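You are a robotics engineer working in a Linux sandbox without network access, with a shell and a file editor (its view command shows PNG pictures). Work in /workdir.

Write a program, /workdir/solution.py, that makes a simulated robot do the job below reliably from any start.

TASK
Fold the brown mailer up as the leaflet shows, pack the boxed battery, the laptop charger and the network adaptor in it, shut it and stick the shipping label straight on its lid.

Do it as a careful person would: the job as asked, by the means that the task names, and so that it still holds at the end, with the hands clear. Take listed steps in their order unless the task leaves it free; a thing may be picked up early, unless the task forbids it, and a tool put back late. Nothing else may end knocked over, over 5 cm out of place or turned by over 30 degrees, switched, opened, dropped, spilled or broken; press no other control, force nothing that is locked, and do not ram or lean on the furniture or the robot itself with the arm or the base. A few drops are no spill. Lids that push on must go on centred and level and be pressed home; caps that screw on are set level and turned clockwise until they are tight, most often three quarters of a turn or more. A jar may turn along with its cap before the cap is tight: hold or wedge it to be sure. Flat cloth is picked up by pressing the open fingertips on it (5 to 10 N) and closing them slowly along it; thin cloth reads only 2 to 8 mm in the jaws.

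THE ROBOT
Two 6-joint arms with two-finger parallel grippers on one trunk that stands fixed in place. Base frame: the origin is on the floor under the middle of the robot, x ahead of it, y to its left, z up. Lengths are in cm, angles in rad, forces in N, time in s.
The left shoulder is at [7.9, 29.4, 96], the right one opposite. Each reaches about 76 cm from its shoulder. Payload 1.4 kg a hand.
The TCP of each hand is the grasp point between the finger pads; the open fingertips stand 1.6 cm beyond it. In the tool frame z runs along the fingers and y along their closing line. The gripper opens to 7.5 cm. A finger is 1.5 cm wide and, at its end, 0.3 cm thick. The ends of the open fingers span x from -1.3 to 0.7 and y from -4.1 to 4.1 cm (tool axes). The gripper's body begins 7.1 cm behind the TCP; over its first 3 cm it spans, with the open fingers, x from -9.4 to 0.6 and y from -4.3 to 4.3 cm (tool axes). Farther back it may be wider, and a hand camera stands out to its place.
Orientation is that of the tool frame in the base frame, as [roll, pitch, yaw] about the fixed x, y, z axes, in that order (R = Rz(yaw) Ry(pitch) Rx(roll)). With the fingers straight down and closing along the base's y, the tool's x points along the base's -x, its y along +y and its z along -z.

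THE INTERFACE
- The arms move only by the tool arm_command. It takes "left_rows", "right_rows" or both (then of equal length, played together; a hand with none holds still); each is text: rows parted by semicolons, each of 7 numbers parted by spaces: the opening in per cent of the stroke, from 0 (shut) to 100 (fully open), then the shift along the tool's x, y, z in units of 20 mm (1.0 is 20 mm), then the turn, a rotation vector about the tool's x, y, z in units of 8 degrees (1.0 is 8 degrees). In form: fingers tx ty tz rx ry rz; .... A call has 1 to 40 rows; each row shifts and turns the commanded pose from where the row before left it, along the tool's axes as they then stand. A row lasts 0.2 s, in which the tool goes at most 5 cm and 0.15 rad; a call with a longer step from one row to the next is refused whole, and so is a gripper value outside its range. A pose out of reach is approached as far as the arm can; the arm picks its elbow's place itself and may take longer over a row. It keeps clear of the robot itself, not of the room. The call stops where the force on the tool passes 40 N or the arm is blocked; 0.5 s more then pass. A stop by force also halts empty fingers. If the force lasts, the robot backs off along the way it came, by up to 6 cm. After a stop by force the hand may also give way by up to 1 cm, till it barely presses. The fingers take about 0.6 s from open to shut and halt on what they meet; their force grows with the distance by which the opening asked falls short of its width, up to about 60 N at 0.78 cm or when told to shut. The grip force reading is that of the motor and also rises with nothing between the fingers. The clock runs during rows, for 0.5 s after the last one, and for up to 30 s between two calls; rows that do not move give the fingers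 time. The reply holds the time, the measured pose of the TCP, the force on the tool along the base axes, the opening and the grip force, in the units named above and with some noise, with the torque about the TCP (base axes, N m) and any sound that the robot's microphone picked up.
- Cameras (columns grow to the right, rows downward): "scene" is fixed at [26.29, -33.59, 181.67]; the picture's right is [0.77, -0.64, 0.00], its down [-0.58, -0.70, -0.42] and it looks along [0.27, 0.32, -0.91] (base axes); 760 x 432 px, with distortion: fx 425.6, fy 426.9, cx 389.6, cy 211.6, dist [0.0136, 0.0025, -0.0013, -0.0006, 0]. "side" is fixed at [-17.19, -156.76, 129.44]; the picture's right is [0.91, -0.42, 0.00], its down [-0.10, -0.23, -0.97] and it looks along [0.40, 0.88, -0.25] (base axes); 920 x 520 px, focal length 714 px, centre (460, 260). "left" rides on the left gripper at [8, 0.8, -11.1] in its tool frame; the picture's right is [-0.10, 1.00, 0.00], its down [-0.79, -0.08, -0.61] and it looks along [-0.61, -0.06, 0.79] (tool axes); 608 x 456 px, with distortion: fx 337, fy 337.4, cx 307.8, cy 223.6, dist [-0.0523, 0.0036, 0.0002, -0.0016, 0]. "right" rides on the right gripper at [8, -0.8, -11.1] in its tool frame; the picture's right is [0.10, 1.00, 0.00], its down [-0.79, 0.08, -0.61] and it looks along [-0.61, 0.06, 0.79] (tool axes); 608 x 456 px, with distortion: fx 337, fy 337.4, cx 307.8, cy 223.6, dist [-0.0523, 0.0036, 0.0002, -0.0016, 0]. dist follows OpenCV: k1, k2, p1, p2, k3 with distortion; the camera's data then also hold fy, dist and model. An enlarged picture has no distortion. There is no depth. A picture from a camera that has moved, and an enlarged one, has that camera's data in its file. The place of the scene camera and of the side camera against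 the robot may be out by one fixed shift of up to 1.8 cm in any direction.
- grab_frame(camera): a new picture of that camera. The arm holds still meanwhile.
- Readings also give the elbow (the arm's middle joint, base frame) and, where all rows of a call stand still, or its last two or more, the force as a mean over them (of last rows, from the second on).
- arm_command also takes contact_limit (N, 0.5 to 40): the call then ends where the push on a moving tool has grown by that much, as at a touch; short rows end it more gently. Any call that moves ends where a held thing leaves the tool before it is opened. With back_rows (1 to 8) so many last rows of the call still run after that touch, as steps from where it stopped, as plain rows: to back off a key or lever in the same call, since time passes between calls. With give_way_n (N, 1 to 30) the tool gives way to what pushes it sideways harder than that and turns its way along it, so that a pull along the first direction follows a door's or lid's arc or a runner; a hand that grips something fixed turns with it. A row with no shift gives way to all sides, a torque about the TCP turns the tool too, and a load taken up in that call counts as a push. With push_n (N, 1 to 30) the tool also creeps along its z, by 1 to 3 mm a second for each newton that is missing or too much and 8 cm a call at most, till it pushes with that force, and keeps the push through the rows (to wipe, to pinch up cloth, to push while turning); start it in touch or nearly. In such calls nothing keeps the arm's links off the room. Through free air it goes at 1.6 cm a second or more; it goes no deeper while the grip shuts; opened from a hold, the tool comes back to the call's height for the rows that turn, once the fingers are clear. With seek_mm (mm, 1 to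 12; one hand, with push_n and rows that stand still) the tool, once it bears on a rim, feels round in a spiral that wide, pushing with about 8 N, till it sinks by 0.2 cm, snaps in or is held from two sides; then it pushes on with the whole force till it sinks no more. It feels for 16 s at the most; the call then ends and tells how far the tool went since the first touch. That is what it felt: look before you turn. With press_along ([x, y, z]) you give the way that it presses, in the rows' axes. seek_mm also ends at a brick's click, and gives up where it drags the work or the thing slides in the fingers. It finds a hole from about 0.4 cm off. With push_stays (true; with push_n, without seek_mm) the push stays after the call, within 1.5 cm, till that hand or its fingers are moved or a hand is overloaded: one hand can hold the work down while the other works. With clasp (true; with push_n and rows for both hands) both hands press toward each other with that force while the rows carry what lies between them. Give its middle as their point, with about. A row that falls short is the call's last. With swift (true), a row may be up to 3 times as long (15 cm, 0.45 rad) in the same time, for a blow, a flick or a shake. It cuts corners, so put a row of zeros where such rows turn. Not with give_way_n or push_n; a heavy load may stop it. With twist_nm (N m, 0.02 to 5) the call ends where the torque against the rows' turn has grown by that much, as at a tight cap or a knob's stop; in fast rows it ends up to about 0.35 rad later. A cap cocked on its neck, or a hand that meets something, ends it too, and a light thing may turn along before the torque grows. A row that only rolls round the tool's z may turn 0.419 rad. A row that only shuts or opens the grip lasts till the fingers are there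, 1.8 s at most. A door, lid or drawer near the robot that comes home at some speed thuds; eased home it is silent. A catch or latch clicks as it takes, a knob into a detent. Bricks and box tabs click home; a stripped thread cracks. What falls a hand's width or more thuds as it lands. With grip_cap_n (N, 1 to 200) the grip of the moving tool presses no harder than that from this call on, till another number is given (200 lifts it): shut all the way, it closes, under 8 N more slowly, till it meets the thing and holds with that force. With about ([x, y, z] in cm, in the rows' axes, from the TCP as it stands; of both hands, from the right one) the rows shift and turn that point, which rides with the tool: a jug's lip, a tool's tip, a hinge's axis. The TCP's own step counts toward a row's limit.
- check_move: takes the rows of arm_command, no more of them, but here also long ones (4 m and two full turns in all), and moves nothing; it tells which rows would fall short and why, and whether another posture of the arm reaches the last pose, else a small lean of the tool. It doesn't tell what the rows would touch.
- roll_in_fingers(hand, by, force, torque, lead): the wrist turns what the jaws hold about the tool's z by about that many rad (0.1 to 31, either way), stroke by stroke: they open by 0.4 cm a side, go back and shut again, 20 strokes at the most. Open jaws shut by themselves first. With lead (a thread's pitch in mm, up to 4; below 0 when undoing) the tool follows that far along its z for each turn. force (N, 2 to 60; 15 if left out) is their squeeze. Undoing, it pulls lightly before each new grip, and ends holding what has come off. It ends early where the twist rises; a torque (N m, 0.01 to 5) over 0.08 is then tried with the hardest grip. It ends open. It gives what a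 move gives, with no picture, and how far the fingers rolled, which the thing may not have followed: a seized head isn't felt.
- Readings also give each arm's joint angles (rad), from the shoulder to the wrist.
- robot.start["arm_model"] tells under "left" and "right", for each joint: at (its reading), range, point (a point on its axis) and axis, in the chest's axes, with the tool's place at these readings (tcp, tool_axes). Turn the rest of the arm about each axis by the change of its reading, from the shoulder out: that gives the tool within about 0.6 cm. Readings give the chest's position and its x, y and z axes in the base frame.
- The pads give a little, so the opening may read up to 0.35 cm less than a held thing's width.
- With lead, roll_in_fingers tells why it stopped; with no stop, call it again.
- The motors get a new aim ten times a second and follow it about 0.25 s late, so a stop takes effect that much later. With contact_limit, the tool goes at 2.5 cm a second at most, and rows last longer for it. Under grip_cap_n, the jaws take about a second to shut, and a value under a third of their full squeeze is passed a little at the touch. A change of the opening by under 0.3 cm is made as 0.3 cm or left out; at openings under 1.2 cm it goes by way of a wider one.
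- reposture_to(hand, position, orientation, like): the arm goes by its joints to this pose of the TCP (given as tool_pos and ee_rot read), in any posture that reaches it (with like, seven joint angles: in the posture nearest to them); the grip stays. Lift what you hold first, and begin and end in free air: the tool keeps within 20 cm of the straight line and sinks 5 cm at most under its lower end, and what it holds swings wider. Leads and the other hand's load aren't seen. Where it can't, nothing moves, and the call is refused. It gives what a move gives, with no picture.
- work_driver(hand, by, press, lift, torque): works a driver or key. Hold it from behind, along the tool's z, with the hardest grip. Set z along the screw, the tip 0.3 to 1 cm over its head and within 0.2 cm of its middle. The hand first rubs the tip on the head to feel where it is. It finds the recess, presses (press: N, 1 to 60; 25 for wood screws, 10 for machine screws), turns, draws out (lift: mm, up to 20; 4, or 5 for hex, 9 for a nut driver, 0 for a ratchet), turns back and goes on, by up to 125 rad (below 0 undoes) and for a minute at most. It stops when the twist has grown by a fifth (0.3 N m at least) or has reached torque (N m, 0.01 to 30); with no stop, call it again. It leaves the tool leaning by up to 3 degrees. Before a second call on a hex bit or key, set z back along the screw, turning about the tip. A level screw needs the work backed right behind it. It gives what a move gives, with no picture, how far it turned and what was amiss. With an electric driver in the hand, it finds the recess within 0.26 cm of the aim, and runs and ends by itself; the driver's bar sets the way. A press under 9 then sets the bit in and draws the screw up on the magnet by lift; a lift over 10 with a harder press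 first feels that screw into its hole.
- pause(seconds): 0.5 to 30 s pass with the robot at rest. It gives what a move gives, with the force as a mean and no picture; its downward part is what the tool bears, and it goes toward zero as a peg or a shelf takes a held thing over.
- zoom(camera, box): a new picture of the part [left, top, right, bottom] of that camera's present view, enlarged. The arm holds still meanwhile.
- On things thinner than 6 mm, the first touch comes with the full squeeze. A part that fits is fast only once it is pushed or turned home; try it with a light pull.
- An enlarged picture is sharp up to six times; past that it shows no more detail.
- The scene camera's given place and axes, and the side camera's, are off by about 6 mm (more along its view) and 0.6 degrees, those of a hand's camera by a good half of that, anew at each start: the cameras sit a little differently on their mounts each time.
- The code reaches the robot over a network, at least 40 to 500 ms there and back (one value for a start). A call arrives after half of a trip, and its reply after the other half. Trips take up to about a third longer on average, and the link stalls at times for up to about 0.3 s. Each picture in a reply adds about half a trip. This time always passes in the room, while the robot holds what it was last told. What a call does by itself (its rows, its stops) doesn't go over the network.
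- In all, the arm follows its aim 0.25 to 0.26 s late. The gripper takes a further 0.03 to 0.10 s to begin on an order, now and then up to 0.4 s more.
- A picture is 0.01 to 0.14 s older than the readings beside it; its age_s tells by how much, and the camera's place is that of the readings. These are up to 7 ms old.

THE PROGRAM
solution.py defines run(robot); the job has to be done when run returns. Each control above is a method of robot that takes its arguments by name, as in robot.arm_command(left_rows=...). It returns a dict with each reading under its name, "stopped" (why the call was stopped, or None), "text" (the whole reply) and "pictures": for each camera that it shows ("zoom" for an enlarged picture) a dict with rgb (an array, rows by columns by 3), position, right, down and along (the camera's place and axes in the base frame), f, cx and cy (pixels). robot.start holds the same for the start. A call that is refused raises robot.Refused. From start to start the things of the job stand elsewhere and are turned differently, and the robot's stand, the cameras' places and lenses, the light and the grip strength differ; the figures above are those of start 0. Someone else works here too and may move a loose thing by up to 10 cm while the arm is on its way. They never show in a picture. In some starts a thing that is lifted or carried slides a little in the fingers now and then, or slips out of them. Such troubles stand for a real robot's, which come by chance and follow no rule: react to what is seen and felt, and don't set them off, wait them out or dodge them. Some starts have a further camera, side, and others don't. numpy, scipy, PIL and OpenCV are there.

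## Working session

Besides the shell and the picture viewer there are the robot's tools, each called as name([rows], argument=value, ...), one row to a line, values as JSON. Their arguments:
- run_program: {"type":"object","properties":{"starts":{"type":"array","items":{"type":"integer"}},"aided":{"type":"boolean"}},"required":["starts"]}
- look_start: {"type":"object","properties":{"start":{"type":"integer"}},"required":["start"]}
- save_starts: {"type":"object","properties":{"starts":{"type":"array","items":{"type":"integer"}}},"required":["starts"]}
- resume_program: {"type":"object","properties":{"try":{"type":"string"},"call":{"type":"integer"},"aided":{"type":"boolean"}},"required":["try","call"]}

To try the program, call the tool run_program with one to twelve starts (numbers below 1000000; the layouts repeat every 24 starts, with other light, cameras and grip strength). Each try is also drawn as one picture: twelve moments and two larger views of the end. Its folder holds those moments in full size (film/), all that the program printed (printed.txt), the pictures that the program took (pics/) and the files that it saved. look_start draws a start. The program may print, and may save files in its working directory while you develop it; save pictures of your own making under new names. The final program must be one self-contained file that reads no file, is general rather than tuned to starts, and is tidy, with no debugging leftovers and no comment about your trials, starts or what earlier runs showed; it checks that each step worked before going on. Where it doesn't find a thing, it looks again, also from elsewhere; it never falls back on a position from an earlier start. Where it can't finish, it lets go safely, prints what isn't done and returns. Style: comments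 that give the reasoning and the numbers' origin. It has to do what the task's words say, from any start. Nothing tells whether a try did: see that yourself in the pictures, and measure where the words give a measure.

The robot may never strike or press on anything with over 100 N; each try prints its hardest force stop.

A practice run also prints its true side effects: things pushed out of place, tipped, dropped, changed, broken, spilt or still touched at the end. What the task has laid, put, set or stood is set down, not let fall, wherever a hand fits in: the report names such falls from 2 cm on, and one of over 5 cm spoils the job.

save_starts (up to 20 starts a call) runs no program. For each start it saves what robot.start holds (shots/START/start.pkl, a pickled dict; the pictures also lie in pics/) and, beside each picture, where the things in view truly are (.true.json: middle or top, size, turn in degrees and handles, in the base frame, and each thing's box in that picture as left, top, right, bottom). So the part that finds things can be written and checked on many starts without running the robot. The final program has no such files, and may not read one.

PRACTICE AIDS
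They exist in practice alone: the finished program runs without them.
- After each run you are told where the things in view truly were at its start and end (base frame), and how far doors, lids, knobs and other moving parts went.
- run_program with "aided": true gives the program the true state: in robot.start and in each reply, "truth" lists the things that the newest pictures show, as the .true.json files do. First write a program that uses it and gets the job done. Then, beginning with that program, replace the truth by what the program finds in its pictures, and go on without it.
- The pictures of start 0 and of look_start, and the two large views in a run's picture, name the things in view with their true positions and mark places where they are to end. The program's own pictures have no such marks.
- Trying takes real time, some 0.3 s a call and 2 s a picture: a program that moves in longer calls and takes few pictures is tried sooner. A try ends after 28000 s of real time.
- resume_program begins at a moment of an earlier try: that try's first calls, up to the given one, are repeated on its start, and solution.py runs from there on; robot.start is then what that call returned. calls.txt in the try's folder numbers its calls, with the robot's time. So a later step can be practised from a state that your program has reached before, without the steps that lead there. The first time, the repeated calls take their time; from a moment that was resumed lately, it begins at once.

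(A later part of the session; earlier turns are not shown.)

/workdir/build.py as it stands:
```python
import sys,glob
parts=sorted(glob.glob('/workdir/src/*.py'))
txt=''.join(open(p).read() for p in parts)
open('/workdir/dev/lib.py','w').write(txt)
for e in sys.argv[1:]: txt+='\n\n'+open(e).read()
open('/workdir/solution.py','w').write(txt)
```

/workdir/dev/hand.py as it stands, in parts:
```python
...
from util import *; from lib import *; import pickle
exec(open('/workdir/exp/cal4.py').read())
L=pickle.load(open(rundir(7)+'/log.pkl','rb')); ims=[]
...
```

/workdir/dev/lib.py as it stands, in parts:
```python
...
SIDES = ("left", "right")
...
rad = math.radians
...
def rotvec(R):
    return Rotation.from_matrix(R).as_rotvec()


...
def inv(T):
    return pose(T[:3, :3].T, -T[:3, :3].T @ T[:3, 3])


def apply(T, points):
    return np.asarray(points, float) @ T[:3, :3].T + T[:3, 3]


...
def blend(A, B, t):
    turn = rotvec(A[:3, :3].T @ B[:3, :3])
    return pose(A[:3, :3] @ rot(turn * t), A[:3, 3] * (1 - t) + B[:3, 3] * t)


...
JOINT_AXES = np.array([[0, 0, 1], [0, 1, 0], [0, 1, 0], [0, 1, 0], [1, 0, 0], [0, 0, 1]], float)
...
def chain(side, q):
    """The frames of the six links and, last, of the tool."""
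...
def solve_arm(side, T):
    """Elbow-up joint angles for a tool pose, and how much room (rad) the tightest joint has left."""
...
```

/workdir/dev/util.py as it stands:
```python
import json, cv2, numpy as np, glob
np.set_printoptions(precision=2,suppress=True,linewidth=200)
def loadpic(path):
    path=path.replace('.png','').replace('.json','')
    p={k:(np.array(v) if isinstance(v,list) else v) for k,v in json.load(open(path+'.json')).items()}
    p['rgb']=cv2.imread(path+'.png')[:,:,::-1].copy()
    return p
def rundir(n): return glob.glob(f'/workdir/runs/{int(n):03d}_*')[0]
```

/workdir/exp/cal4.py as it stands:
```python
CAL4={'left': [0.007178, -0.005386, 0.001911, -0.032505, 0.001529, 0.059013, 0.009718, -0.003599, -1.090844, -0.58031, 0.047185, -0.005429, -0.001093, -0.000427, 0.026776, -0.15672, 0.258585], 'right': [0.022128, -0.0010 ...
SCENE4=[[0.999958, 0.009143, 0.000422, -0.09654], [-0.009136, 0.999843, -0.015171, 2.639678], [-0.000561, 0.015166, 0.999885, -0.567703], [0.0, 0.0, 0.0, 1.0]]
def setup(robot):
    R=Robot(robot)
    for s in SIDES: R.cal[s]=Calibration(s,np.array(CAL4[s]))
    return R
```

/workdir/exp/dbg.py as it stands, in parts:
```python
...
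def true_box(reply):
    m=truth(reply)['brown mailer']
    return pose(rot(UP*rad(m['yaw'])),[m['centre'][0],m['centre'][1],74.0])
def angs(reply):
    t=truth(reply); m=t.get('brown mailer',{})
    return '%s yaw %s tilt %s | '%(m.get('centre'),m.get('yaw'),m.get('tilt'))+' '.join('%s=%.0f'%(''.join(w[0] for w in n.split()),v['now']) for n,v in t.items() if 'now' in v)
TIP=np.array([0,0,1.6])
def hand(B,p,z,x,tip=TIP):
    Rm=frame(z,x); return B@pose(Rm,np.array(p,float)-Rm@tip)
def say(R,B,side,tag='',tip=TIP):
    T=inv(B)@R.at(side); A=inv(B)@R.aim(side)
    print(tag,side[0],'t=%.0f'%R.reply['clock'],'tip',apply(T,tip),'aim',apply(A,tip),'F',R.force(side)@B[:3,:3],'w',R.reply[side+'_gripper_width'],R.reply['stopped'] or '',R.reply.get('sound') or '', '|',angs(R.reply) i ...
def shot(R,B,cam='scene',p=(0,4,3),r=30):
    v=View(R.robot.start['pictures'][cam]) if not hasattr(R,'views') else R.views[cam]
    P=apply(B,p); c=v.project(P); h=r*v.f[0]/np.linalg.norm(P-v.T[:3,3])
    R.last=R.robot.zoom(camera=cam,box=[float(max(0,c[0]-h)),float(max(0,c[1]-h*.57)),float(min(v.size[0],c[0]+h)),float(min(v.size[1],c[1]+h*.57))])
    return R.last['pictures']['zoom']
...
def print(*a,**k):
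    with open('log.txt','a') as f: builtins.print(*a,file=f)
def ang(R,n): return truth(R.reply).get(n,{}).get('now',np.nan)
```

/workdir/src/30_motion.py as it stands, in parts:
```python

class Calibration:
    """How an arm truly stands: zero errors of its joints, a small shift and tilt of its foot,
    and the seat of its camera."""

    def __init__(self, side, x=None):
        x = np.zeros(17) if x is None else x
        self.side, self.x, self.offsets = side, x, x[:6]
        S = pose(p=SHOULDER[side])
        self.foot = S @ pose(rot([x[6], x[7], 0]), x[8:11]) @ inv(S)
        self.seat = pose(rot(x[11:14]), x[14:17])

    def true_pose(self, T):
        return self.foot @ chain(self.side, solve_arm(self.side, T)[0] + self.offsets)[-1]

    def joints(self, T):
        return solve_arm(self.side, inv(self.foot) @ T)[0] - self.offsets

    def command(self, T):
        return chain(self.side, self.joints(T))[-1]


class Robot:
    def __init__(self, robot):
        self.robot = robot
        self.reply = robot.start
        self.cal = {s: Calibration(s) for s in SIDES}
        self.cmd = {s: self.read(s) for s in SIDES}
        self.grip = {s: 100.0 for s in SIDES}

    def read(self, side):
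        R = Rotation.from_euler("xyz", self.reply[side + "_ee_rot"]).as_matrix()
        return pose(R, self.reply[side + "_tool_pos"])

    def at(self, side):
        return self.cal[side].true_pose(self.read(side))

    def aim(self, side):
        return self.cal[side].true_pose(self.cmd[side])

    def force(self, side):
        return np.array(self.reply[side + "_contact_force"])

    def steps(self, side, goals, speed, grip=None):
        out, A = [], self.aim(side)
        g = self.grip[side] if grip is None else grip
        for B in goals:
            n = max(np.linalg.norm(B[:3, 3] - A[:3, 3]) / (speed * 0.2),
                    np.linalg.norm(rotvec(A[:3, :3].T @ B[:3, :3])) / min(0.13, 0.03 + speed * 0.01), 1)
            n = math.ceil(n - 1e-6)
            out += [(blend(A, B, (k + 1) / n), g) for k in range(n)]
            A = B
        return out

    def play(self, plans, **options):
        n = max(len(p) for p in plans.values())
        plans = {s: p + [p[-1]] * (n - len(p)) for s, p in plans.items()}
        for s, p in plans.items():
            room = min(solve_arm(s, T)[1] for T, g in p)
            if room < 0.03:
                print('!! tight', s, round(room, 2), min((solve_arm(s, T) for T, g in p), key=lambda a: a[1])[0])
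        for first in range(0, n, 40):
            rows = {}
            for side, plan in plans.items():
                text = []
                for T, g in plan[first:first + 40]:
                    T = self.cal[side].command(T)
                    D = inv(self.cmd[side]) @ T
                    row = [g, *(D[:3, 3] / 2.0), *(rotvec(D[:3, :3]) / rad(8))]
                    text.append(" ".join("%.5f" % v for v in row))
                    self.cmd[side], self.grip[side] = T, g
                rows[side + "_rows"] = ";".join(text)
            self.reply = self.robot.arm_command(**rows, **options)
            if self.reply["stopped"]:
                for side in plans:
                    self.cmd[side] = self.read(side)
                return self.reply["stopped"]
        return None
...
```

run_program(starts=[4])

```text
start 4: the program ran to its end; ended at 95 s after 54 calls; force stops 13, the hardest at 51 N; side effects: none; picture: runs/011_start4/film.png
truly, at the start (base frame, cm): brown mailer middle [45.3, 2.2, 74.1], turned -81.0 degrees; boxed battery middle [56.8, 41.1, 74.8], turned -91.0 degrees; brown mailer inside top [45.7, 2.2, 74.3], turned -81.0 degrees; laptop charger middle [33.1, 35.3, 75.1], turned 85.0 degrees; network adaptor middle [58.2, -16.3, 74.8], turned 33.0 degrees; shipping label middle [58.4, -30.0, 81.5], turned -102.0 degrees; brown mailer left front ear middle [35.1, 12.9, 74.1], turned to -0.0 degrees (shut 90.0, open 0.0); brown mailer left inner wall middle [42.0, 23.8, 74.1], turned to 0.0 degrees (shut 90.0, open 0.0); brown mailer left wall top middle [42.6, 19.9, 74.1], turned to 0.0 degrees (shut 90.0, open 0.0); brown mailer left outer wall middle [43.2, 16.0, 74.1], turned to -0.0 degrees (shut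 90.0, open 0.0); brown mailer left back ear middle [51.7, 15.4, 74.1], turned to 0.0 degrees (shut 90.0, open 0.0); brown mailer front wall middle [36.8, 0.9, 74.1], turned to -0.0 degrees (shut 90.0, open 0.0); brown mailer left lid wing middle [60.1, 16.4, 74.1], turned to 0.0 degrees (shut 90.0, open 0.0); brown mailer back wall middle [53.7, 3.4, 74.1], turned to -0.0 degrees (shut 90.0, open 0.0); brown mailer right inner wall middle [48.5, -19.5, 74.1], turned to 0.0 degrees (shut 90.0, open 0.0); brown mailer right front ear middle [38.8, -11.1, 74.1], turned to -0.0 degrees (shut 90.0, open 0.0)
truly, at the end (base frame, cm): brown mailer middle [45.3, 2.2, 74.1], turned -81.0 degrees; boxed battery middle [56.8, 41.1, 74.8], turned -91.0 degrees; brown mailer inside top [45.7, 2.2, 74.3], turned -81.0 degrees; laptop charger middle [33.1, 35.3, 75.1], turned 85.0 degrees; network adaptor middle [58.2, -16.3, 74.8], turned 33.0 degrees; shipping label middle [58.4, -30.0, 81.5], turned -102.0 degrees; brown mailer left inner wall middle [42.0, 23.8, 74.1], turned to 0.0 degrees (shut 90.0, open 0.0); brown mailer right inner wall middle [48.5, -19.5, 74.1], turned to 0.0 degrees (shut 90.0, open 0.0); brown mailer left wall top middle [42.6, 19.9, 74.1], turned to 0.0 degrees (shut 90.0, open 0.0); brown mailer right wall top middle [48.0, -15.6, 74.1], turned to 0.0 degrees (shut 90.0, open 0.0); brown mailer right front ear middle [38.8, -11.1, 74.1], turned to -0.0 degrees (shut 90.0, open 0.0); brown mailer left outer wall middle [43.2, 16.0, 74.1], turned to -0.0 degrees (shut 90.0, open 0.0); brown mailer right outer wall middle [47.4, -11.7, 74.1], turned to -0.0 degrees (shut 90.0, open 0.0); label feeder middle [62.8, -31.0, 77.7], turned -102.0 degrees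; brown mailer left back ear middle [51.7, 15.4, 74.1], turned to 0.0 degrees (shut 90.0, open 0.0); brown mailer left front ear middle [35.1, 12.9, 74.1], turned to -0.0 degrees (shut 90.0, open 0.0)
truly, parts that move: brown mailer left front ear turns from 90 (shut) to 0 (open) degrees: -0 at the start, -0 to -0 on the way, -0 at the end; brown mailer left inner wall turns from 90 (shut) to 0 (open) degrees: 0 at the start, 0 to 0 on the way, 0 at the end; brown mailer left wall top turns from 90 (shut) to 0 (open) degrees: 0 at the start, 0 to 0 on the way, 0 at the end; brown mailer left outer wall turns from 90 (shut) to 0 (open) degrees: -0 at the start, -0 to -0 on the way, -0 at the end; brown mailer left back ear turns from 90 (shut) to 0 (open) degrees: 0 at the start, 0 to 0 on the way, 0 at the end; brown mailer front wall turns from 90 (shut) to 0 (open) degrees: -0 at the start, -0 to -0 on the way, -0 at the end; brown mailer left lid wing turns from 90 (shut) to 0 (open) degrees: 0 at the start, 0 to 0 on the way, 0 at the end; brown mailer back wall turns from 90 (shut) to 0 (open) degrees: -0 at the start, -0 to -0 on the way, -0 at the end
```

```bash
cd /workdir; python3 dev/stiff.py 11; grep -i -E "mean|stop|sound" $(dev/last)/log.txt
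```

```text
0 0 [66.28 -0.09] res 0.171 range -0.012 0.013
0 1 [69.66  0.49] res 0.763 range 0.04 0.098
0 2 [126.19  -1.26] res 0.725 range 0.004 0.038
0 3 [14.93  0.47] res 0.811 range -0.162 -0.039
0 4 [19.13  0.16] res 0.145 range -0.032 0.011
0 5 [9.1  0.02] res 0.046 range -0.015 0.011
1 0 [83.61  0.16] res 0.185 range 0.0 0.017
1 1 [93.01  1.03] res 0.41 range 0.0 0.072
1 2 [44.08  0.44] res 0.451 range 0.0 0.012
1 3 [ 4.53 -0.03] res 0.222 range -0.065 0.0
1 4 [21.64  0.02] res 0.11 range -0.013 0.0
1 5 [-10.45  -0.08] res 0.054 range -0.006 0.0
2 0 [53.61 -0.4 ] res 0.425 range -0.041 -0.001
2 1 [45.79  1.58] res 0.63 range 0.018 0.082
2 2 [107.91  -0.75] res 0.752 range -0.002 0.029
2 3 [22.86  1.03] res 0.669 range -0.17 -0.039
2 4 [14.74  0.24] res 0.261 range -0.089 -0.017
2 5 [10.74 -0.07] res 0.041 range -0.004 0.035
left_mean force: [-9.74, 5.68, 19.92]
right_mean force: [0.54, -0.27, -0.74]
stops so far: 13, the hardest at 51 N
```

```bash
cd /workdir; cat > dev/stiff.py <<'EOF'
import sys; sys.path.insert(0,'/workdir/dev')
from util import *; from lib import *; import pickle
L=pickle.load(open(rundir(sys.argv[1])+'/log.pkl','rb'))
A=[];b=[]
for l in L:
    s=l['side']; q=solve_arm(s,l['read'])[0]; dq=solve_arm(s,l['cmd'])[0]-q; F=chain(s,q); p=F[-1][:3,3]
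    if np.abs(dq).max()<1e-6: continue
    ax=[F[j][:3,:3]@JOINT_AXES[j] for j in range(6)]
    J=np.array([np.r_[np.cross(ax[j],(p-F[j][:3,3])/100),ax[j]] for j in range(6)])
    tau=-J@np.r_[l['F'],l['M']]
    print(s[0],'dq',np.round(dq*100,1),'tau',tau,'F',np.array(l['F']),'M',np.array(l['M']))
EOF
python3 dev/stiff.py 11 | awk 'NR%2==1'
```

```text
r dq [ -0.8   9.4   2.9 -15.   -0.4  -1.5] tau [-0.6   6.72  1.39 -2.34  0.12 -0.15] F [-4.97  2.95 26.51] M [-0.22 -0.23  0.03]
r dq [ 1.   6.5  2.  -9.6 -1.4  0.9] tau [ 0.34  4.53  0.57 -1.89 -0.18 -0.  ] F [-5.   -0.2  18.93] M [ 0.03 -0.14  0.02]
r dq [ -1.2   4.9   1.6 -10.7   1.1  -1.5] tau [-0.95  3.7   0.86 -1.21  0.36 -0.15] F [-2.05  3.48 14.22] M [-0.18 -0.15  0.04]
r dq [ -0.6   9.8   3.5 -13.2  -1.1  -1.4] tau [-0.78  6.9   2.16 -1.93  0.14 -0.15] F [-2.66  3.07 26.63] M [-0.21  0.07  0.03]
r dq [-0.6  4.1  0.4 -5.1 -1.2 -1.4] tau [-0.24  1.84 -0.71 -1.55  0.01 -0.07] F [-4.68  1.7   9.79] M [-0.1  -0.04  0.02]
r dq [ -0.8   8.1   3.8 -15.5  -1.8  -1.5] tau [-0.65  7.48  4.19 -0.58  0.08 -0.07] F [ 2.89  1.43 24.17] M [-0.18 -0.01  0.04]
r dq [ 1.3  4.   1.8 -5.6 -2.5  1.1] tau [ 0.67  3.57  2.72  0.31 -0.39  0.16] F [ 2.78 -2.92 10.31] M [0.05 0.03 0.04]
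r dq [ 1.7  7.2  1.2 -6.5 -1.3 -0.6] tau [ 1.62  7.76  0.97 -0.32 -0.26 -0.02] F [-13.62  -5.7   34.58] M [-0.18  0.2   0.04]
l dq [ -4.1   5.9   0.4 -10.5  -1.7  -0.4] tau [-2.75  4.15  0.12 -1.72 -0.15 -0.14] F [-8.84  6.74 15.71] M [-0.03 -0.13 -0.08]
l dq [ -1.6   1.8   1.7 -10.   -6.6   2.6] tau [-1.82  2.81  2.09  0.22 -0.24  0.16] F [1.7  5.16 6.88] M [-0.21  0.13  0.03]
l dq [ -4.1   7.6   0.6 -12.9  -6.4   0.8] tau [-2.42  4.64 -0.31 -2.29 -0.64 -0.03] F [-10.68   5.59  18.52] M [-0.09 -0.14 -0.09]
l dq [-2.6  3.4  1.9 -7.3 -4.   0.9] tau [-2.48  3.42  2.14  0.07 -0.04  0.01] F [-0.26  6.92  9.18] M [-0.15  0.05 -0.03]
l dq [-2.   8.2  2.6 -9.8 -8.6  2.7] tau [-1.14  5.64  0.96 -1.64 -1.23  0.26] F [-6.49  2.43 20.07] M [ 0.13 -0.02 -0.03]
l dq [ -1.6   7.4   2.9 -10.1  -8.9   3.5] tau [-1.43  5.74  2.25 -0.87 -1.13  0.39] F [-2.04  3.73 18.13] M [ 0.01  0.17 -0.01]
l dq [ -3.9   7.9   1.9 -12.1  -4.6   0.2] tau [-2.38  5.3   0.29 -2.05 -0.61 -0.03] F [-9.74  5.68 19.92] M [ 0.07 -0.1  -0.11]
```

```bash
cd /workdir; python3 - <<'EOF'
s=open('src/30_motion.py').read()
s=s.replace('''    def command(self, T):
        return chain(self.side, self.joints(T))[-1]
''','''    def command(self, T, push=None):
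        q = self.joints(T)
        if push is not None:
            q = q + jacobian(self.side, q).T @ push / STIFFNESS
        return chain(self.side, q)[-1]
''')
s=s.replace('''class Calibration:''','''STIFFNESS = np.array([80.0, 80.0, 80.0, 10.0, 10.0, 10.0])
TIP = np.array([0.0, 0.0, 1.6])


def jacobian(side, q):
    """Metres that the fingertips move for a radian of each joint."""
    frames = chain(side, q)
    tip = apply(frames[-1], TIP)
    return np.column_stack([np.cross(F[:3, :3] @ axis, tip - F[:3, 3]) / 100 for F, axis in zip(frames, JOINT_AXES)])


class Calibration:''')
i=s.index('    def aim(self'); 
s=s[:i]+'''    def aim(self, side):
        return self.goal[side]

    def set_cal(self, side, cal):
        self.cal[side] = cal
        self.goal[side] = cal.true_pose(self.cmd[side])

    def force(self, side):
        return np.array(self.reply[side + "_contact_force"])

    def felt(self, side):
        q = solve_arm(side, self.read(side))[0]
        torque = (solve_arm(side, self.cmd[side])[0] - q) * STIFFNESS
        w = 1 / np.array([0.3, 0.3, 0.3, 0.07, 0.07, 0.07])
        return np.linalg.lstsq(jacobian(side, q).T * w[:, None], torque * w, rcond=None)[0]

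    def steps(self, side, goals, speed, grip=None):
        out, A, F = [], self.goal[side], self.push[side]
        g = self.grip[side] if grip is None else grip
        for goal in goals:
            B, G = goal if isinstance(goal, tuple) else (goal, np.zeros(3))
            G = np.asarray(G, float)
            n = max(np.linalg.norm(B[:3, 3] - A[:3, 3]) / (speed * 0.2), np.linalg.norm(G - F) / 2.5,
                    np.linalg.norm(rotvec(A[:3, :3].T @ B[:3, :3])) / min(0.12, 0.03 + speed * 0.01), 1)
            n = math.ceil(n - 1e-6)
            out += [(blend(A, B, (k + 1) / n), F + (G - F) * (k + 1) / n, g) for k in range(n)]
            A, F = B, G
        return out

    def play(self, plans, **options):
        n = max(len(p) for p in plans.values())
        plans = {s: p + [p[-1]] * (n - len(p)) for s, p in plans.items()}
        for s, p in plans.items():
            room = min(solve_arm(s, row[0])[1] for row in p)
            if room < 0.03:
                print('!! tight', s, round(room, 2), min((solve_arm(s, row[0]) for row in p), key=lambda a: a[1])[0])
        for first in range(0, n, 40):
            rows = {}
            for side, plan in plans.items():
                text = []
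                for T, F, g in plan[first:first + 40]:
                    C = self.cal[side].command(T, F)
                    D = inv(self.cmd[side]) @ C
                    row = [g, *(D[:3, 3] / 2.0), *(rotvec(D[:3, :3]) / rad(8))]
                    text.append(" ".join("%.5f" % v for v in row))
                    self.cmd[side], self.goal[side], self.push[side], self.grip[side] = C, T, F, g
                rows[side + "_rows"] = ";".join(text)
            self.reply = self.robot.arm_command(**rows, **options)
            if self.reply["stopped"]:
                for side in plans:
                    self.cmd[side], self.goal[side], self.push[side] = self.read(side), self.at(side), np.zeros(3)
                return self.reply["stopped"]
        return None

    def move(self, side, goals, speed=15, grip=None, **options):
        if not isinstance(goals, list):
            goals = [goals]
        return self.play({side: self.steps(side, goals, speed, grip)}, **options)

    def picture(self, camera):
        self.last = self.robot.grab_frame(camera=camera)
        return self.last["pictures"][camera]
'''
s=s.replace('''        self.grip = {s: 100.0 for s in SIDES}
''','''        self.goal = dict(self.cmd)
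        self.push = {s: np.zeros(3) for s in SIDES}
        self.grip = {s: 100.0 for s in SIDES}
''')
open('src/30_motion.py','w').write(s)
s=open('exp/cal4.py').read().replace("R.cal[s]=Calibration(s,np.array(CAL4[s]))","R.set_cal(s,Calibration(s,np.array(CAL4[s])))")
open('exp/cal4.py','w').write(s)
s=open('exp/dbg.py').read().replace("'F',R.force(side)@B[:3,:3],'w',R.reply[side+'_gripper_width'],","'F',np.round(R.felt(side)@B[:3,:3],1),").replace("R.reply.get('sound') or ''","[l for l in R.reply['text'].split(chr(10)) if 'sound' in l or 'click' in l or 'hear' in l] or ''")
s=s.replace("""+' '.join('%s=%.0f'%(''.join(w[0] for w in n.split()),v['now']) for n,v in t.items() if 'now' in v)""","""+' '.join('%s=%.0f'%(''.join(w[0] for w in n.split()),v['now']) for n,v in sorted(t.items()) if abs(v.get('now',0))>.5)""")
s=s.replace("'%s yaw %s tilt %s | '%(m.get('centre'),m.get('yaw'),m.get('tilt'))","'%s %s %s | '%(m.get('centre'),m.get('yaw'),m.get('tilt'))")
open('exp/dbg.py','w').write(s)
EOF
cat > exp/e.py <<'EOF'
def run(robot):
    R=setup(robot); B=true_box(robot.start); V=lambda *f: B[:3,:3]@np.array(f,float)
    zr,xr=[-.6,.2,-1],[.5,-.85,0]
    R.move('right',hand(B,[7,3.8,8],zr,xr),grip=0)
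    R.move('right',hand(B,[7,3.8,2],zr,xr))
    R.move('right',[hand(B,[7,3.8,0.3],zr,xr),(hand(B,[7,3.8,0.4],zr,xr),V(0,0,-12))],speed=3); say(R,B,'right')
    zl,xl=[.05,.15,-1],[-1,0,0]
    X=-3
    def H(y,z): return hand(B,[X,y,z],zl,xl)
    R.move('left',H(-12.9,4),grip=0)
    R.move('left',[(H(-12.8,.2),V(0,0,-1.5)),(H(-12.4,.2),V(0,0,-1.5))],speed=4); say(R,B,'left')
    R.move('left',[(H(-12.4,.2),V(0,4,-1))],speed=4); say(R,B,'left')
    def P(a):
        c,s=np.cos(rad(a)),np.sin(rad(a))
        if a<=55: return (H(-4.9-7.2*c-.3,7.2*s+.1),V(0,4*c,0))
        return H(-4.9-5.8*c-.6*s,5.8*s-.6*c)
    R.move('left',[P(a) for a in range(5,31,5)],speed=4); say(R,B,'left',30)
    R.move('left',[P(a) for a in range(35,56,5)],speed=4); say(R,B,'left',55)
    for A in (60,90,105,120,140,160):
        R.move('left',[P(a) for a in range(60,A+1,5)]+[P(A)]*2,speed=6); say(R,B,'left',A)
        R.move('left',[P(a) for a in range(A,59,-5)]+[H(-13,3.5)],speed=8); say(R,B,'left','back')
        R.reply=robot.pause(seconds=10); say(R,B,'left','10s')
    R.reply=robot.pause(seconds=30); say(R,B,'left','30s')
    shot(R,B,'side',(0,0,3),20); R.picture('left')
EOF
python3 build.py exp/dbg.py exp/cal4.py exp/e.py
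```

```text
(no output)
```

run_program(starts=[4], aided=true)

```text
start 4: the program ran to its end; ended at 158 s after 29 calls; force stops 0; side effects: sp box is still touched; picture: runs/012_start4/film.png
truly, at the start (base frame, cm): brown mailer middle [45.3, 2.2, 74.1], turned -81.0 degrees; boxed battery middle [56.8, 41.1, 74.8], turned -91.0 degrees; brown mailer inside top [45.7, 2.2, 74.3], turned -81.0 degrees; laptop charger middle [33.1, 35.3, 75.1], turned 85.0 degrees; network adaptor middle [58.2, -16.3, 74.8], turned 33.0 degrees; shipping label middle [58.4, -30.0, 81.5], turned -102.0 degrees; brown mailer left front ear middle [35.1, 12.9, 74.1], turned to -0.0 degrees (shut 90.0, open 0.0); brown mailer left inner wall middle [42.0, 23.8, 74.1], turned to 0.0 degrees (shut 90.0, open 0.0); brown mailer left wall top middle [42.6, 19.9, 74.1], turned to 0.0 degrees (shut 90.0, open 0.0); brown mailer left outer wall middle [43.2, 16.0, 74.1], turned to -0.0 degrees (shut 90.0, open 0.0); brown mailer left back ear middle [51.7, 15.4, 74.1], turned to 0.0 degrees (shut 90.0, open 0.0); brown mailer front wall middle [36.8, 0.9, 74.1], turned to -0.0 degrees (shut 90.0, open 0.0); brown mailer left lid wing middle [60.1, 16.4, 74.1], turned to 0.0 degrees (shut 90.0, open 0.0); brown mailer back wall middle [53.7, 3.4, 74.1], turned to -0.0 degrees (shut 90.0, open 0.0); brown mailer right inner wall middle [48.5, -19.5, 74.1], turned to 0.0 degrees (shut 90.0, open 0.0); brown mailer right front ear middle [38.8, -11.1, 74.1], turned to -0.0 degrees (shut 90.0, open 0.0)
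truly, at the end (base frame, cm): brown mailer middle [45.4, 2.3, 74.1], turned -82.0 degrees; boxed battery middle [56.8, 41.1, 74.8], turned -91.0 degrees; brown mailer inside top [45.8, 2.3, 74.3], turned -82.0 degrees; laptop charger middle [33.1, 35.3, 75.1], turned 85.0 degrees; network adaptor middle [58.2, -16.3, 74.8], turned 33.0 degrees; shipping label middle [58.4, -30.0, 81.5], turned -102.0 degrees; brown mailer right back ear middle [55.4, -8.7, 74.1], turned to 0.0 degrees (shut 90.0, open 0.0); brown mailer right outer wall middle [47.3, -11.6, 74.1], turned to 0.0 degrees (shut 90.0, open 0.0); brown mailer front wall middle [37.0, 1.1, 74.2], turned to 0.7 degrees (shut 90.0, open 0.0); brown mailer back wall middle [53.9, 3.4, 74.1], turned to 0.0 degrees (shut 90.0, open 0.0); brown mailer right wall top middle [47.8, -15.6, 74.2], turned to -0.0 degrees (shut 90.0, open 0.0); brown mailer left front ear middle [35.5, 13.2, 74.2], turned to -0.0 degrees (shut 90.0, open 0.0); brown mailer right front ear middle [38.7, -10.9, 74.2], turned to -0.0 degrees (shut 90.0, open 0.0); brown mailer right lid wing middle [63.7, -7.3, 74.1], turned to 0.0 degrees (shut 90.0, open 0.0); brown mailer right inner wall middle [48.3, -19.4, 74.2], turned to -0.0 degrees (shut 90.0, open 0.0); brown mailer lid middle [62.2, 4.5, 74.1], turned to -0.0 degrees (shut 90.0, open 0.0)
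truly, parts that move: brown mailer left front ear turns from 90 (shut) to 0 (open) degrees: -0 at the start, -0 to -0 on the way, -0 at the end; brown mailer left inner wall turns from 90 (shut) to 0 (open) degrees: 0 at the start, 0 to 0 on the way, 0 at the end; brown mailer left wall top turns from 90 (shut) to 0 (open) degrees: 0 at the start, 0 to 0 on the way, 0 at the end; brown mailer left outer wall turns from 90 (shut) to 0 (open) degrees: -0 at the start, -0 to -0 on the way, -0 at the end; brown mailer left back ear turns from 90 (shut) to 0 (open) degrees: 0 at the start, 0 to 0 on the way, 0 at the end; brown mailer front wall turns from 90 (shut) to 0 (open) degrees: -0 at the start, -0 to 0.7 on the way, 0.7 at the end; brown mailer left lid wing turns from 90 (shut) to 0 (open) degrees: 0 at the start, 0 to 0 on the way, 0 at the end; brown mailer back wall turns from 90 (shut) to 0 (open) degrees: -0 at the start, -0 to -0 on the way, 0 at the end
```

```bash
cd /workdir; cut -c1-170 $(dev/last)/log.txt
```

```text
 r t=7 tip [7.37 3.99 0.35] aim [7.  3.8 0.4] F [ -0.7   0.  -12.1]   | [45.3, 2.2, 74.1] -81.0 0 | 
 l t=12 tip [ -3.14 -12.74   0.09] aim [ -3.  -12.4   0.2] F [ 0.1  0.5 -1.4]   | [45.3, 2.2, 74.1] -81.0 0 | 
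 l t=13 tip [ -2.96 -12.29   0.12] aim [ -3.  -12.4   0.2] F [ 0.1  3.8 -0.6]   | [45.3, 2.2, 74.1] -81.0 0 | 
30 l t=15 tip [-2.47 -9.76  3.95] aim [ -3.   -11.44   3.7 ] F [-0.3  0.3  1.4]   | [45.4, 2.3, 74.1] -82.0 0 | fw=1
55 l t=17 tip [-2.75 -7.95  6.2 ] aim [-3.   -9.33  6.  ] F [ 0.1 -0.4  0.8]   | [45.4, 2.3, 74.1] -82.0 0 | fw=1
60 l t=18 tip [-2.89 -8.22  4.96] aim [-3.   -8.32  4.72] F [-0. -0. -1.]   | [45.4, 2.3, 74.1] -82.0 0 | fw=1
back l t=20 tip [ -3.15 -12.86   3.25] aim [ -3.  -13.    3.5] F [ 0.2 -0.3  1.3]   | [45.4, 2.3, 74.1] -82.0 0 | fw=1
10s l t=30 tip [ -3.17 -12.86   3.24] aim [ -3.  -13.    3.5] F [ 0.2 -0.3  1.4]   | [45.4, 2.3, 74.1] -82.0 0 | fw=1
90 l t=34 tip [-2.98 -5.38  5.94] aim [-3.  -5.5  5.8] F [ 0.1 -0.3 -0.4]   | [45.4, 2.3, 74.1] -82.0 0 | fw=1
back l t=36 tip [ -3.07 -13.03   3.27] aim [ -3.  -13.    3.5] F [ 0.  -0.   1.1]   | [45.4, 2.3, 74.1] -82.0 0 | fw=1
10s l t=47 tip [ -3.1  -13.05   3.24] aim [ -3.  -13.    3.5] F [ 0.1 -0.1  1.2]   | [45.4, 2.3, 74.1] -82.0 0 | fw=1
105 l t=51 tip [-3.1  -3.87  6.06] aim [-3.   -3.98  5.76] F [ 0.2 -0.2 -1. ]   | [45.4, 2.3, 74.1] -82.0 0 | fw=1
back l t=54 tip [ -3.09 -13.02   3.18] aim [ -3.  -13.    3.5] F [ 0.1 -0.1  1.5]   | [45.4, 2.3, 74.1] -82.0 0 | fw=1
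10s l t=65 tip [ -3.11 -13.03   3.17] aim [ -3.  -13.    3.5] F [ 0.  -0.1  1.6]   | [45.4, 2.3, 74.1] -82.0 0 | fw=1
120 l t=70 tip [-2.98 -2.42  5.54] aim [-3.   -2.52  5.32] F [ 0.1 -0.1 -0.7]   | [45.4, 2.3, 74.1] -82.0 0 | fw=1
back l t=74 tip [ -3.09 -13.02   3.37] aim [ -3.  -13.    3.5] F [ 0.1 -0.   0.6]   | [45.4, 2.3, 74.1] -82.0 0 | fw=1
10s l t=84 tip [ -3.14 -13.03   3.34] aim [ -3.  -13.    3.5] F [ 0.2 -0.1  0.7]   | [45.4, 2.3, 74.1] -82.0 0 | fw=1
140 l t=90 tip [-3.1  -0.87  4.49] aim [-3.   -0.84  4.19] F [ 0.2  0.  -1.1]   | [45.4, 2.3, 74.1] -82.0 0 | fw=1
back l t=94 tip [ -3.18 -13.17   3.21] aim [ -3.  -13.    3.5] F [-0.   0.1  1.4]   | [45.4, 2.3, 74.1] -82.0 0 | fw=1
10s l t=105 tip [ -3.2  -13.19   3.21] aim [ -3.  -13.    3.5] F [-0.   0.1  1.4]   | [45.4, 2.3, 74.1] -82.0 0 | fw=1
160 l t=111 tip [-3.29  0.21  2.78] aim [-3.    0.35  2.55] F [ 0.4 -0.  -0.9]   | [45.4, 2.3, 74.1] -82.0 0 | fw=1
back l t=117 tip [ -3.11 -12.98   3.3 ] aim [ -3.  -13.    3.5] F [0.  0.1 1. ]   | [45.4, 2.3, 74.1] -82.0 0 | fw=1
10s l t=127 tip [ -3.22 -12.98   3.25] aim [ -3.  -13.    3.5] F [ 0.  -0.3  1.5]   | [45.4, 2.3, 74.1] -82.0 0 | fw=1
30s l t=158 tip [ -3.23 -13.     3.27] aim [ -3.  -13.    3.5] F [ 0.  -0.3  1.3]   | [45.4, 2.3, 74.1] -82.0 0 | fw=1
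```

```bash
cd /workdir; cat > exp/e.py <<'EOF'
def run(robot):
    R=setup(robot); B=true_box(robot.start); V=lambda *f: B[:3,:3]@np.array(f,float)
    zr,xr=[0,-.15,-1],[0,-1,0]
    zr,xr=[-.5,0,-1],[1,0,0]
    R.move('right',hand(B,[5,0,8],zr,xr),grip=80)
    R.move('right',hand(B,[5,0,2],zr,xr))
    R.move('right',[hand(B,[5,0,0.3],zr,xr),(hand(B,[5,0,0.5],zr,xr),V(0,0,-18))],speed=3); say(R,B,'right')
    zl,xl=[.05,.15,-1],[-1,0,0]
    X=-3
    def H(y,z): return hand(B,[X,y,z],zl,xl)
    R.move('left',H(-12.9,4),grip=0)
    R.move('left',[(H(-12.8,.2),V(0,0,-1.5)),(H(-12.4,.2),V(0,0,-1.5))],speed=4); say(R,B,'left')
    R.move('left',[(H(-12.4,.2),V(0,6,-1))],speed=4); say(R,B,'left')
    def P(a):
        c,s=np.cos(rad(a)),np.sin(rad(a))
        if a<=55: return (H(-4.9-7.2*c-.3,7.2*s+.1),V(0,6*c*c,0))
        return H(-4.9-5.8*c-.6*s,5.8*s-.6*c)
    for a in (1,3,5,8,12,20,30,45,55):
        R.move('left',[P(a)],speed=4); say(R,B,'left',a)
    if ang(R,'front wall')<20: 
        R.picture('left'); R.picture('right'); return
    for A in (60,90,100):
        R.move('left',[P(a) for a in range(60,A+1,5)]+[P(A)]*2,speed=6); say(R,B,'left',A)
        R.move('left',[P(a) for a in range(A,59,-5)]+[H(-13,3.5)],speed=8); say(R,B,'left','back')
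        R.reply=robot.pause(seconds=10); say(R,B,'left','10s')
    shot(R,B,'side',(0,0,3),20); R.picture('left')
EOF
python3 build.py exp/dbg.py exp/cal4.py exp/e.py
```

```text
(no output)
```

run_program(starts=[4], aided=true)

```text
start 4: the program ran to its end; ended at 22 s after 17 calls; force stops 0; side effects: sp box is still touched; picture: runs/013_start4/film.png
truly, at the start (base frame, cm): brown mailer middle [45.3, 2.2, 74.1], turned -81.0 degrees; boxed battery middle [56.8, 41.1, 74.8], turned -91.0 degrees; brown mailer inside top [45.7, 2.2, 74.3], turned -81.0 degrees; laptop charger middle [33.1, 35.3, 75.1], turned 85.0 degrees; network adaptor middle [58.2, -16.3, 74.8], turned 33.0 degrees; shipping label middle [58.4, -30.0, 81.5], turned -102.0 degrees; brown mailer left front ear middle [35.1, 12.9, 74.1], turned to -0.0 degrees (shut 90.0, open 0.0); brown mailer left inner wall middle [42.0, 23.8, 74.1], turned to 0.0 degrees (shut 90.0, open 0.0); brown mailer left wall top middle [42.6, 19.9, 74.1], turned to 0.0 degrees (shut 90.0, open 0.0); brown mailer left outer wall middle [43.2, 16.0, 74.1], turned to -0.0 degrees (shut 90.0, open 0.0); brown mailer left back ear middle [51.7, 15.4, 74.1], turned to 0.0 degrees (shut 90.0, open 0.0); brown mailer front wall middle [36.8, 0.9, 74.1], turned to -0.0 degrees (shut 90.0, open 0.0); brown mailer left lid wing middle [60.1, 16.4, 74.1], turned to 0.0 degrees (shut 90.0, open 0.0); brown mailer back wall middle [53.7, 3.4, 74.1], turned to -0.0 degrees (shut 90.0, open 0.0); brown mailer right inner wall middle [48.5, -19.5, 74.1], turned to 0.0 degrees (shut 90.0, open 0.0); brown mailer right front ear middle [38.8, -11.1, 74.1], turned to -0.0 degrees (shut 90.0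, open 0.0)
truly, at the end (base frame, cm): brown mailer middle [45.3, 2.2, 74.1], turned -81.0 degrees; boxed battery middle [56.8, 41.1, 74.8], turned -91.0 degrees; brown mailer inside top [45.7, 2.2, 74.3], turned -81.0 degrees; laptop charger middle [33.1, 35.3, 75.1], turned 85.0 degrees; network adaptor middle [58.2, -16.3, 74.8], turned 33.0 degrees; shipping label middle [58.4, -30.0, 81.5], turned -102.0 degrees; brown mailer front wall middle [36.8, 0.9, 74.2], turned to 0.8 degrees (shut 90.0, open 0.0); brown mailer right outer wall middle [47.4, -11.7, 74.1], turned to 0.0 degrees (shut 90.0, open 0.0); brown mailer back wall middle [53.7, 3.4, 74.1], turned to 0.0 degrees (shut 90.0, open 0.0); brown mailer right back ear middle [55.4, -8.6, 74.1], turned to 0.0 degrees (shut 90.0, open 0.0); brown mailer right front ear middle [38.8, -11.1, 74.2], turned to 0.0 degrees (shut 90.0, open 0.0); brown mailer left front ear middle [35.1, 12.9, 74.2], turned to -0.0 degrees (shut 90.0, open 0.0); brown mailer right wall top middle [48.0, -15.6, 74.1], turned to -0.0 degrees (shut 90.0, open 0.0); brown mailer left outer wall middle [43.2, 16.0, 74.1], turned to -0.0 degrees (shut 90.0, open 0.0); brown mailer right inner wall middle [48.5, -19.5, 74.1], turned to -0.0 degrees (shut 90.0, open 0.0); brown mailer right lid wing middle [63.7, -7.1, 74.1], turned to 0.0 degrees (shut 90.0, open 0.0)
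truly, parts that move: brown mailer left front ear turns from 90 (shut) to 0 (open) degrees: -0 at the start, -0 to -0 on the way, -0 at the end; brown mailer left inner wall turns from 90 (shut) to 0 (open) degrees: 0 at the start, 0 to 0 on the way, 0 at the end; brown mailer left wall top turns from 90 (shut) to 0 (open) degrees: 0 at the start, 0 to 0 on the way, 0 at the end; brown mailer left outer wall turns from 90 (shut) to 0 (open) degrees: -0 at the start, -0 to -0 on the way, -0 at the end; brown mailer left back ear turns from 90 (shut) to 0 (open) degrees: 0 at the start, 0 to 0 on the way, -0 at the end; brown mailer front wall turns from 90 (shut) to 0 (open) degrees: -0 at the start, -0 to 2.8 on the way, 0.8 at the end; brown mailer left lid wing turns from 90 (shut) to 0 (open) degrees: 0 at the start, 0 to 0 on the way, 0 at the end; brown mailer back wall turns from 90 (shut) to 0 (open) degrees: -0 at the start, -0 to -0 on the way, 0 at the end
```

```bash
cd /workdir; cut -c1-170 $(dev/last)/log.txt
```

```text
 r t=8 tip [ 5.33 -0.16  0.17] aim [ 5.  -0.   0.5] F [ -0.2  -0.2 -17.2]   | [45.3, 2.2, 74.1] -81.0 0 | 
 l t=13 tip [ -2.96 -12.74   0.13] aim [ -3.  -12.4   0.2] F [-0.2  0.4 -1.4]   | [45.3, 2.2, 74.1] -81.0 0 | 
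 l t=14 tip [ -2.8  -12.22   0.24] aim [ -3.  -12.4   0.2] F [-0.1  5.6 -0.9]   | [45.3, 2.2, 74.1] -81.0 0 | 
1 l t=15 tip [ -2.82 -12.22   0.22] aim [ -3.   -12.4    0.23] F [-0.1  5.6  0.2]   | [45.3, 2.2, 74.1] -81.0 0 | 
3 l t=16 tip [ -2.82 -12.22   0.26] aim [ -3.   -12.39   0.48] F [-0.1  5.4  1.4]   | [45.3, 2.2, 74.1] -81.0 0 | fw=1
5 l t=16 tip [ -2.83 -12.22   0.35] aim [ -3.   -12.37   0.73] F [-0.1  5.2  2.2]   | [45.3, 2.2, 74.1] -81.0 0 | fw=1
8 l t=17 tip [ -2.81 -12.23   0.56] aim [ -3.   -12.33   1.1 ] F [-0.1  5.   3. ]   | [45.3, 2.2, 74.1] -81.0 0 | fw=3
12 l t=18 tip [-2.42 -9.99  2.11] aim [ -3.   -12.24   1.6 ] F [0.1 1.8 0.7]   | [45.3, 2.2, 74.1] -81.0 0 | fw=1
20 l t=19 tip [-2.15 -9.06  3.03] aim [ -3.   -11.97   2.56] F [-0.2 -0.1  2.2]   | [45.3, 2.2, 74.1] -81.0 0 | fw=1
30 l t=20 tip [-2.44 -8.8   4.21] aim [ -3.   -11.44   3.7 ] F [ 0.1 -0.3  1.3]   | [45.3, 2.2, 74.1] -81.0 0 | fw=1
45 l t=21 tip [-2.52 -8.72  4.48] aim [ -3.   -10.29   5.19] F [-0.6 -2.3  6.1]   | [45.3, 2.2, 74.1] -81.0 0 | fw=1
55 l t=22 tip [-2.52 -8.72  4.49] aim [-3.   -9.33  6.  ] F [-1.3 -3.5  8.9]   | [45.3, 2.2, 74.1] -81.0 0 | fw=1
```

```bash
cd /workdir; cat > exp/e.py <<'EOF'
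def run(robot):
    R=setup(robot); B=true_box(robot.start); V=lambda *f: B[:3,:3]@np.array(f,float)
    zr,xr=[-.7,0,-1],[0,-1,0]
    zr,xr=[-.6,0,-1],[1,0,0]
    R.move('right',hand(B,[8,0,8],zr,xr),grip=90)
    R.move('right',hand(B,[8,0,2],zr,xr))
    R.move('right',[hand(B,[8,0,0.3],zr,xr),(hand(B,[8,0,0.5],zr,xr),V(0,0,-25))],speed=3); say(R,B,'right')
    zl,xl=[.15,.2,-1],[-1,0,0]
    X=-5
    def H(y,z): return hand(B,[X,y,z],zl,xl)
    R.move('left',H(-12.6,4),grip=0)
    R.move('left',[(H(-12.6,.2),V(0,0,-1.5)),(H(-12.4,.2),V(0,0,-2))],speed=4); say(R,B,'left')
    R.move('left',[(H(-12.3,.2),V(0,10,-2))],speed=4); say(R,B,'left')
    def P(a):
        c,s=np.cos(rad(a)),np.sin(rad(a))
        if a<=55: return (H(-4.9-7.2*c-.2,7.2*s+.1),V(0,10-min(a,35)*.2,0))
        return H(-4.9-5.8*c-.6*s,5.8*s-.6*c)
    for a in (3,8,12,20,30,45,55):
        R.move('left',[P(a)],speed=4); say(R,B,'left',a)
    if ang(R,'front wall')<20: 
        R.picture('left'); R.picture('right'); return
    for A in (60,90,100):
        R.move('left',[P(a) for a in range(60,A+1,5)]+[P(A)]*2,speed=6); say(R,B,'left',A)
        R.move('left',[P(a) for a in range(A,59,-5)]+[H(-13,3.5)],speed=8); say(R,B,'left','back')
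        R.reply=robot.pause(seconds=10); say(R,B,'left','10s')
    shot(R,B,'side',(0,0,3),20); R.picture('left')
EOF
python3 build.py exp/dbg.py exp/cal4.py exp/e.py
```

```text
(no output)
```

run_program(starts=[4], aided=true)

```text
start 4: the program ran to its end; ended at 22 s after 15 calls; force stops 0; side effects: sp box is still touched; picture: runs/014_start4/film.png
truly, at the start (base frame, cm): brown mailer middle [45.3, 2.2, 74.1], turned -81.0 degrees; boxed battery middle [56.8, 41.1, 74.8], turned -91.0 degrees; brown mailer inside top [45.7, 2.2, 74.3], turned -81.0 degrees; laptop charger middle [33.1, 35.3, 75.1], turned 85.0 degrees; network adaptor middle [58.2, -16.3, 74.8], turned 33.0 degrees; shipping label middle [58.4, -30.0, 81.5], turned -102.0 degrees; brown mailer left front ear middle [35.1, 12.9, 74.1], turned to -0.0 degrees (shut 90.0, open 0.0); brown mailer left inner wall middle [42.0, 23.8, 74.1], turned to 0.0 degrees (shut 90.0, open 0.0); brown mailer left wall top middle [42.6, 19.9, 74.1], turned to 0.0 degrees (shut 90.0, open 0.0); brown mailer left outer wall middle [43.2, 16.0, 74.1], turned to -0.0 degrees (shut 90.0, open 0.0); brown mailer left back ear middle [51.7, 15.4, 74.1], turned to 0.0 degrees (shut 90.0, open 0.0); brown mailer front wall middle [36.8, 0.9, 74.1], turned to -0.0 degrees (shut 90.0, open 0.0); brown mailer left lid wing middle [60.1, 16.4, 74.1], turned to 0.0 degrees (shut 90.0, open 0.0); brown mailer back wall middle [53.7, 3.4, 74.1], turned to -0.0 degrees (shut 90.0, open 0.0); brown mailer right inner wall middle [48.5, -19.5, 74.1], turned to 0.0 degrees (shut 90.0, open 0.0); brown mailer right front ear middle [38.8, -11.1, 74.1], turned to -0.0 degrees (shut 90.0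, open 0.0)
truly, at the end (base frame, cm): brown mailer middle [45.6, 2.2, 74.1], turned -83.0 degrees; boxed battery middle [56.8, 41.1, 74.8], turned -91.0 degrees; brown mailer inside top [46.0, 2.2, 74.3], turned -83.0 degrees; laptop charger middle [33.1, 35.3, 75.1], turned 85.0 degrees; network adaptor middle [58.2, -16.3, 74.8], turned 33.0 degrees; shipping label middle [58.4, -30.0, 81.5], turned -102.0 degrees; brown mailer right outer wall middle [47.3, -11.7, 74.2], turned to 0.0 degrees (shut 90.0, open 0.0); brown mailer right back ear middle [55.4, -8.9, 74.2], turned to 0.0 degrees (shut 90.0, open 0.0); brown mailer front wall middle [37.2, 1.2, 74.2], turned to 0.8 degrees (shut 90.0, open 0.0); brown mailer right wall top middle [47.8, -15.7, 74.2], turned to -0.0 degrees (shut 90.0, open 0.0); brown mailer right front ear middle [38.7, -10.9, 74.2], turned to 0.0 degrees (shut 90.0, open 0.0); brown mailer left front ear middle [35.9, 13.2, 74.2], turned to -0.0 degrees (shut 90.0, open 0.0); brown mailer back wall middle [54.1, 3.2, 74.1], turned to 0.0 degrees (shut 90.0, open 0.0); brown mailer right inner wall middle [48.2, -19.5, 74.2], turned to -0.0 degrees (shut 90.0, open 0.0); brown mailer left outer wall middle [44.0, 16.1, 74.1], turned to -0.0 degrees (shut 90.0, open 0.0); brown mailer right lid wing middle [63.7, -7.6, 74.2], turned to 0.0 degrees (shut 90.0, open 0.0)
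truly, parts that move: brown mailer left front ear turns from 90 (shut) to 0 (open) degrees: -0 at the start, -0 to -0 on the way, -0 at the end; brown mailer left inner wall turns from 90 (shut) to 0 (open) degrees: 0 at the start, 0 to 0 on the way, 0 at the end; brown mailer left wall top turns from 90 (shut) to 0 (open) degrees: 0 at the start, 0 to 0 on the way, 0 at the end; brown mailer left outer wall turns from 90 (shut) to 0 (open) degrees: -0 at the start, -0 to -0 on the way, -0 at the end; brown mailer left back ear turns from 90 (shut) to 0 (open) degrees: 0 at the start, 0 to 0 on the way, -0 at the end; brown mailer front wall turns from 90 (shut) to 0 (open) degrees: -0 at the start, -0 to 1.5 on the way, 0.8 at the end; brown mailer left lid wing turns from 90 (shut) to 0 (open) degrees: 0 at the start, 0 to 0 on the way, 0 at the end; brown mailer back wall turns from 90 (shut) to 0 (open) degrees: -0 at the start, -0 to -0 on the way, 0 at the end
```

```bash
cd /workdir; cut -c1-170 $(dev/last)/log.txt
```

```text
 r t=8 tip [ 8.53 -0.37 -0.06] aim [8.  0.  0.5] F [ -0.2  -0.3 -23.8]   | [45.3, 2.2, 74.1] -81.0 0 | 
 l t=13 tip [ -5.19 -12.73   0.12] aim [ -5.  -12.4   0.2] F [ 0.1  0.4 -2.2]   | [45.3, 2.2, 74.1] -81.0 0 | 
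 l t=14 tip [ -5.3  -11.68   0.34] aim [ -5.  -12.3   0.2] F [ 0.5  8.7 -1.8]   | [45.6, 2.2, 74.1] -83.0 0 | fw=1
3 l t=15 tip [ -5.3  -11.68   0.44] aim [ -5.   -12.29   0.48] F [0.5 7.8 1.2]   | [45.6, 2.2, 74.1] -83.0 0 | fw=2
8 l t=16 tip [-4.86 -9.78  1.42] aim [ -5.   -12.23   1.1 ] F [0.2 2.7 3.8]   | [45.6, 2.2, 74.1] -83.0 0 | fw=1
12 l t=17 tip [-3.56 -7.79  3.25] aim [ -5.   -12.14   1.6 ] F [-0.5 -0.1  1.2]   | [45.6, 2.2, 74.1] -83.0 0 | fw=1
20 l t=18 tip [-4.04 -8.3   3.77] aim [ -5.   -11.87   2.56] F [-0.1 -0.6  1.4]   | [45.6, 2.2, 74.1] -83.0 0 | fw=1
30 l t=19 tip [-4.51 -9.07  4.27] aim [ -5.   -11.34   3.7 ] F [-0.  -0.4  1.6]   | [45.6, 2.2, 74.1] -83.0 0 | fw=1
45 l t=20 tip [-4.76 -8.43  5.48] aim [ -5.   -10.19   5.19] F [ 0.  -0.9  2.1]   | [45.6, 2.2, 74.1] -83.0 0 | fw=1
55 l t=21 tip [-4.69 -7.44  6.38] aim [-5.   -9.23  6.  ] F [ 0.  -0.7  1.6]   | [45.6, 2.2, 74.1] -83.0 0 | fw=1
```

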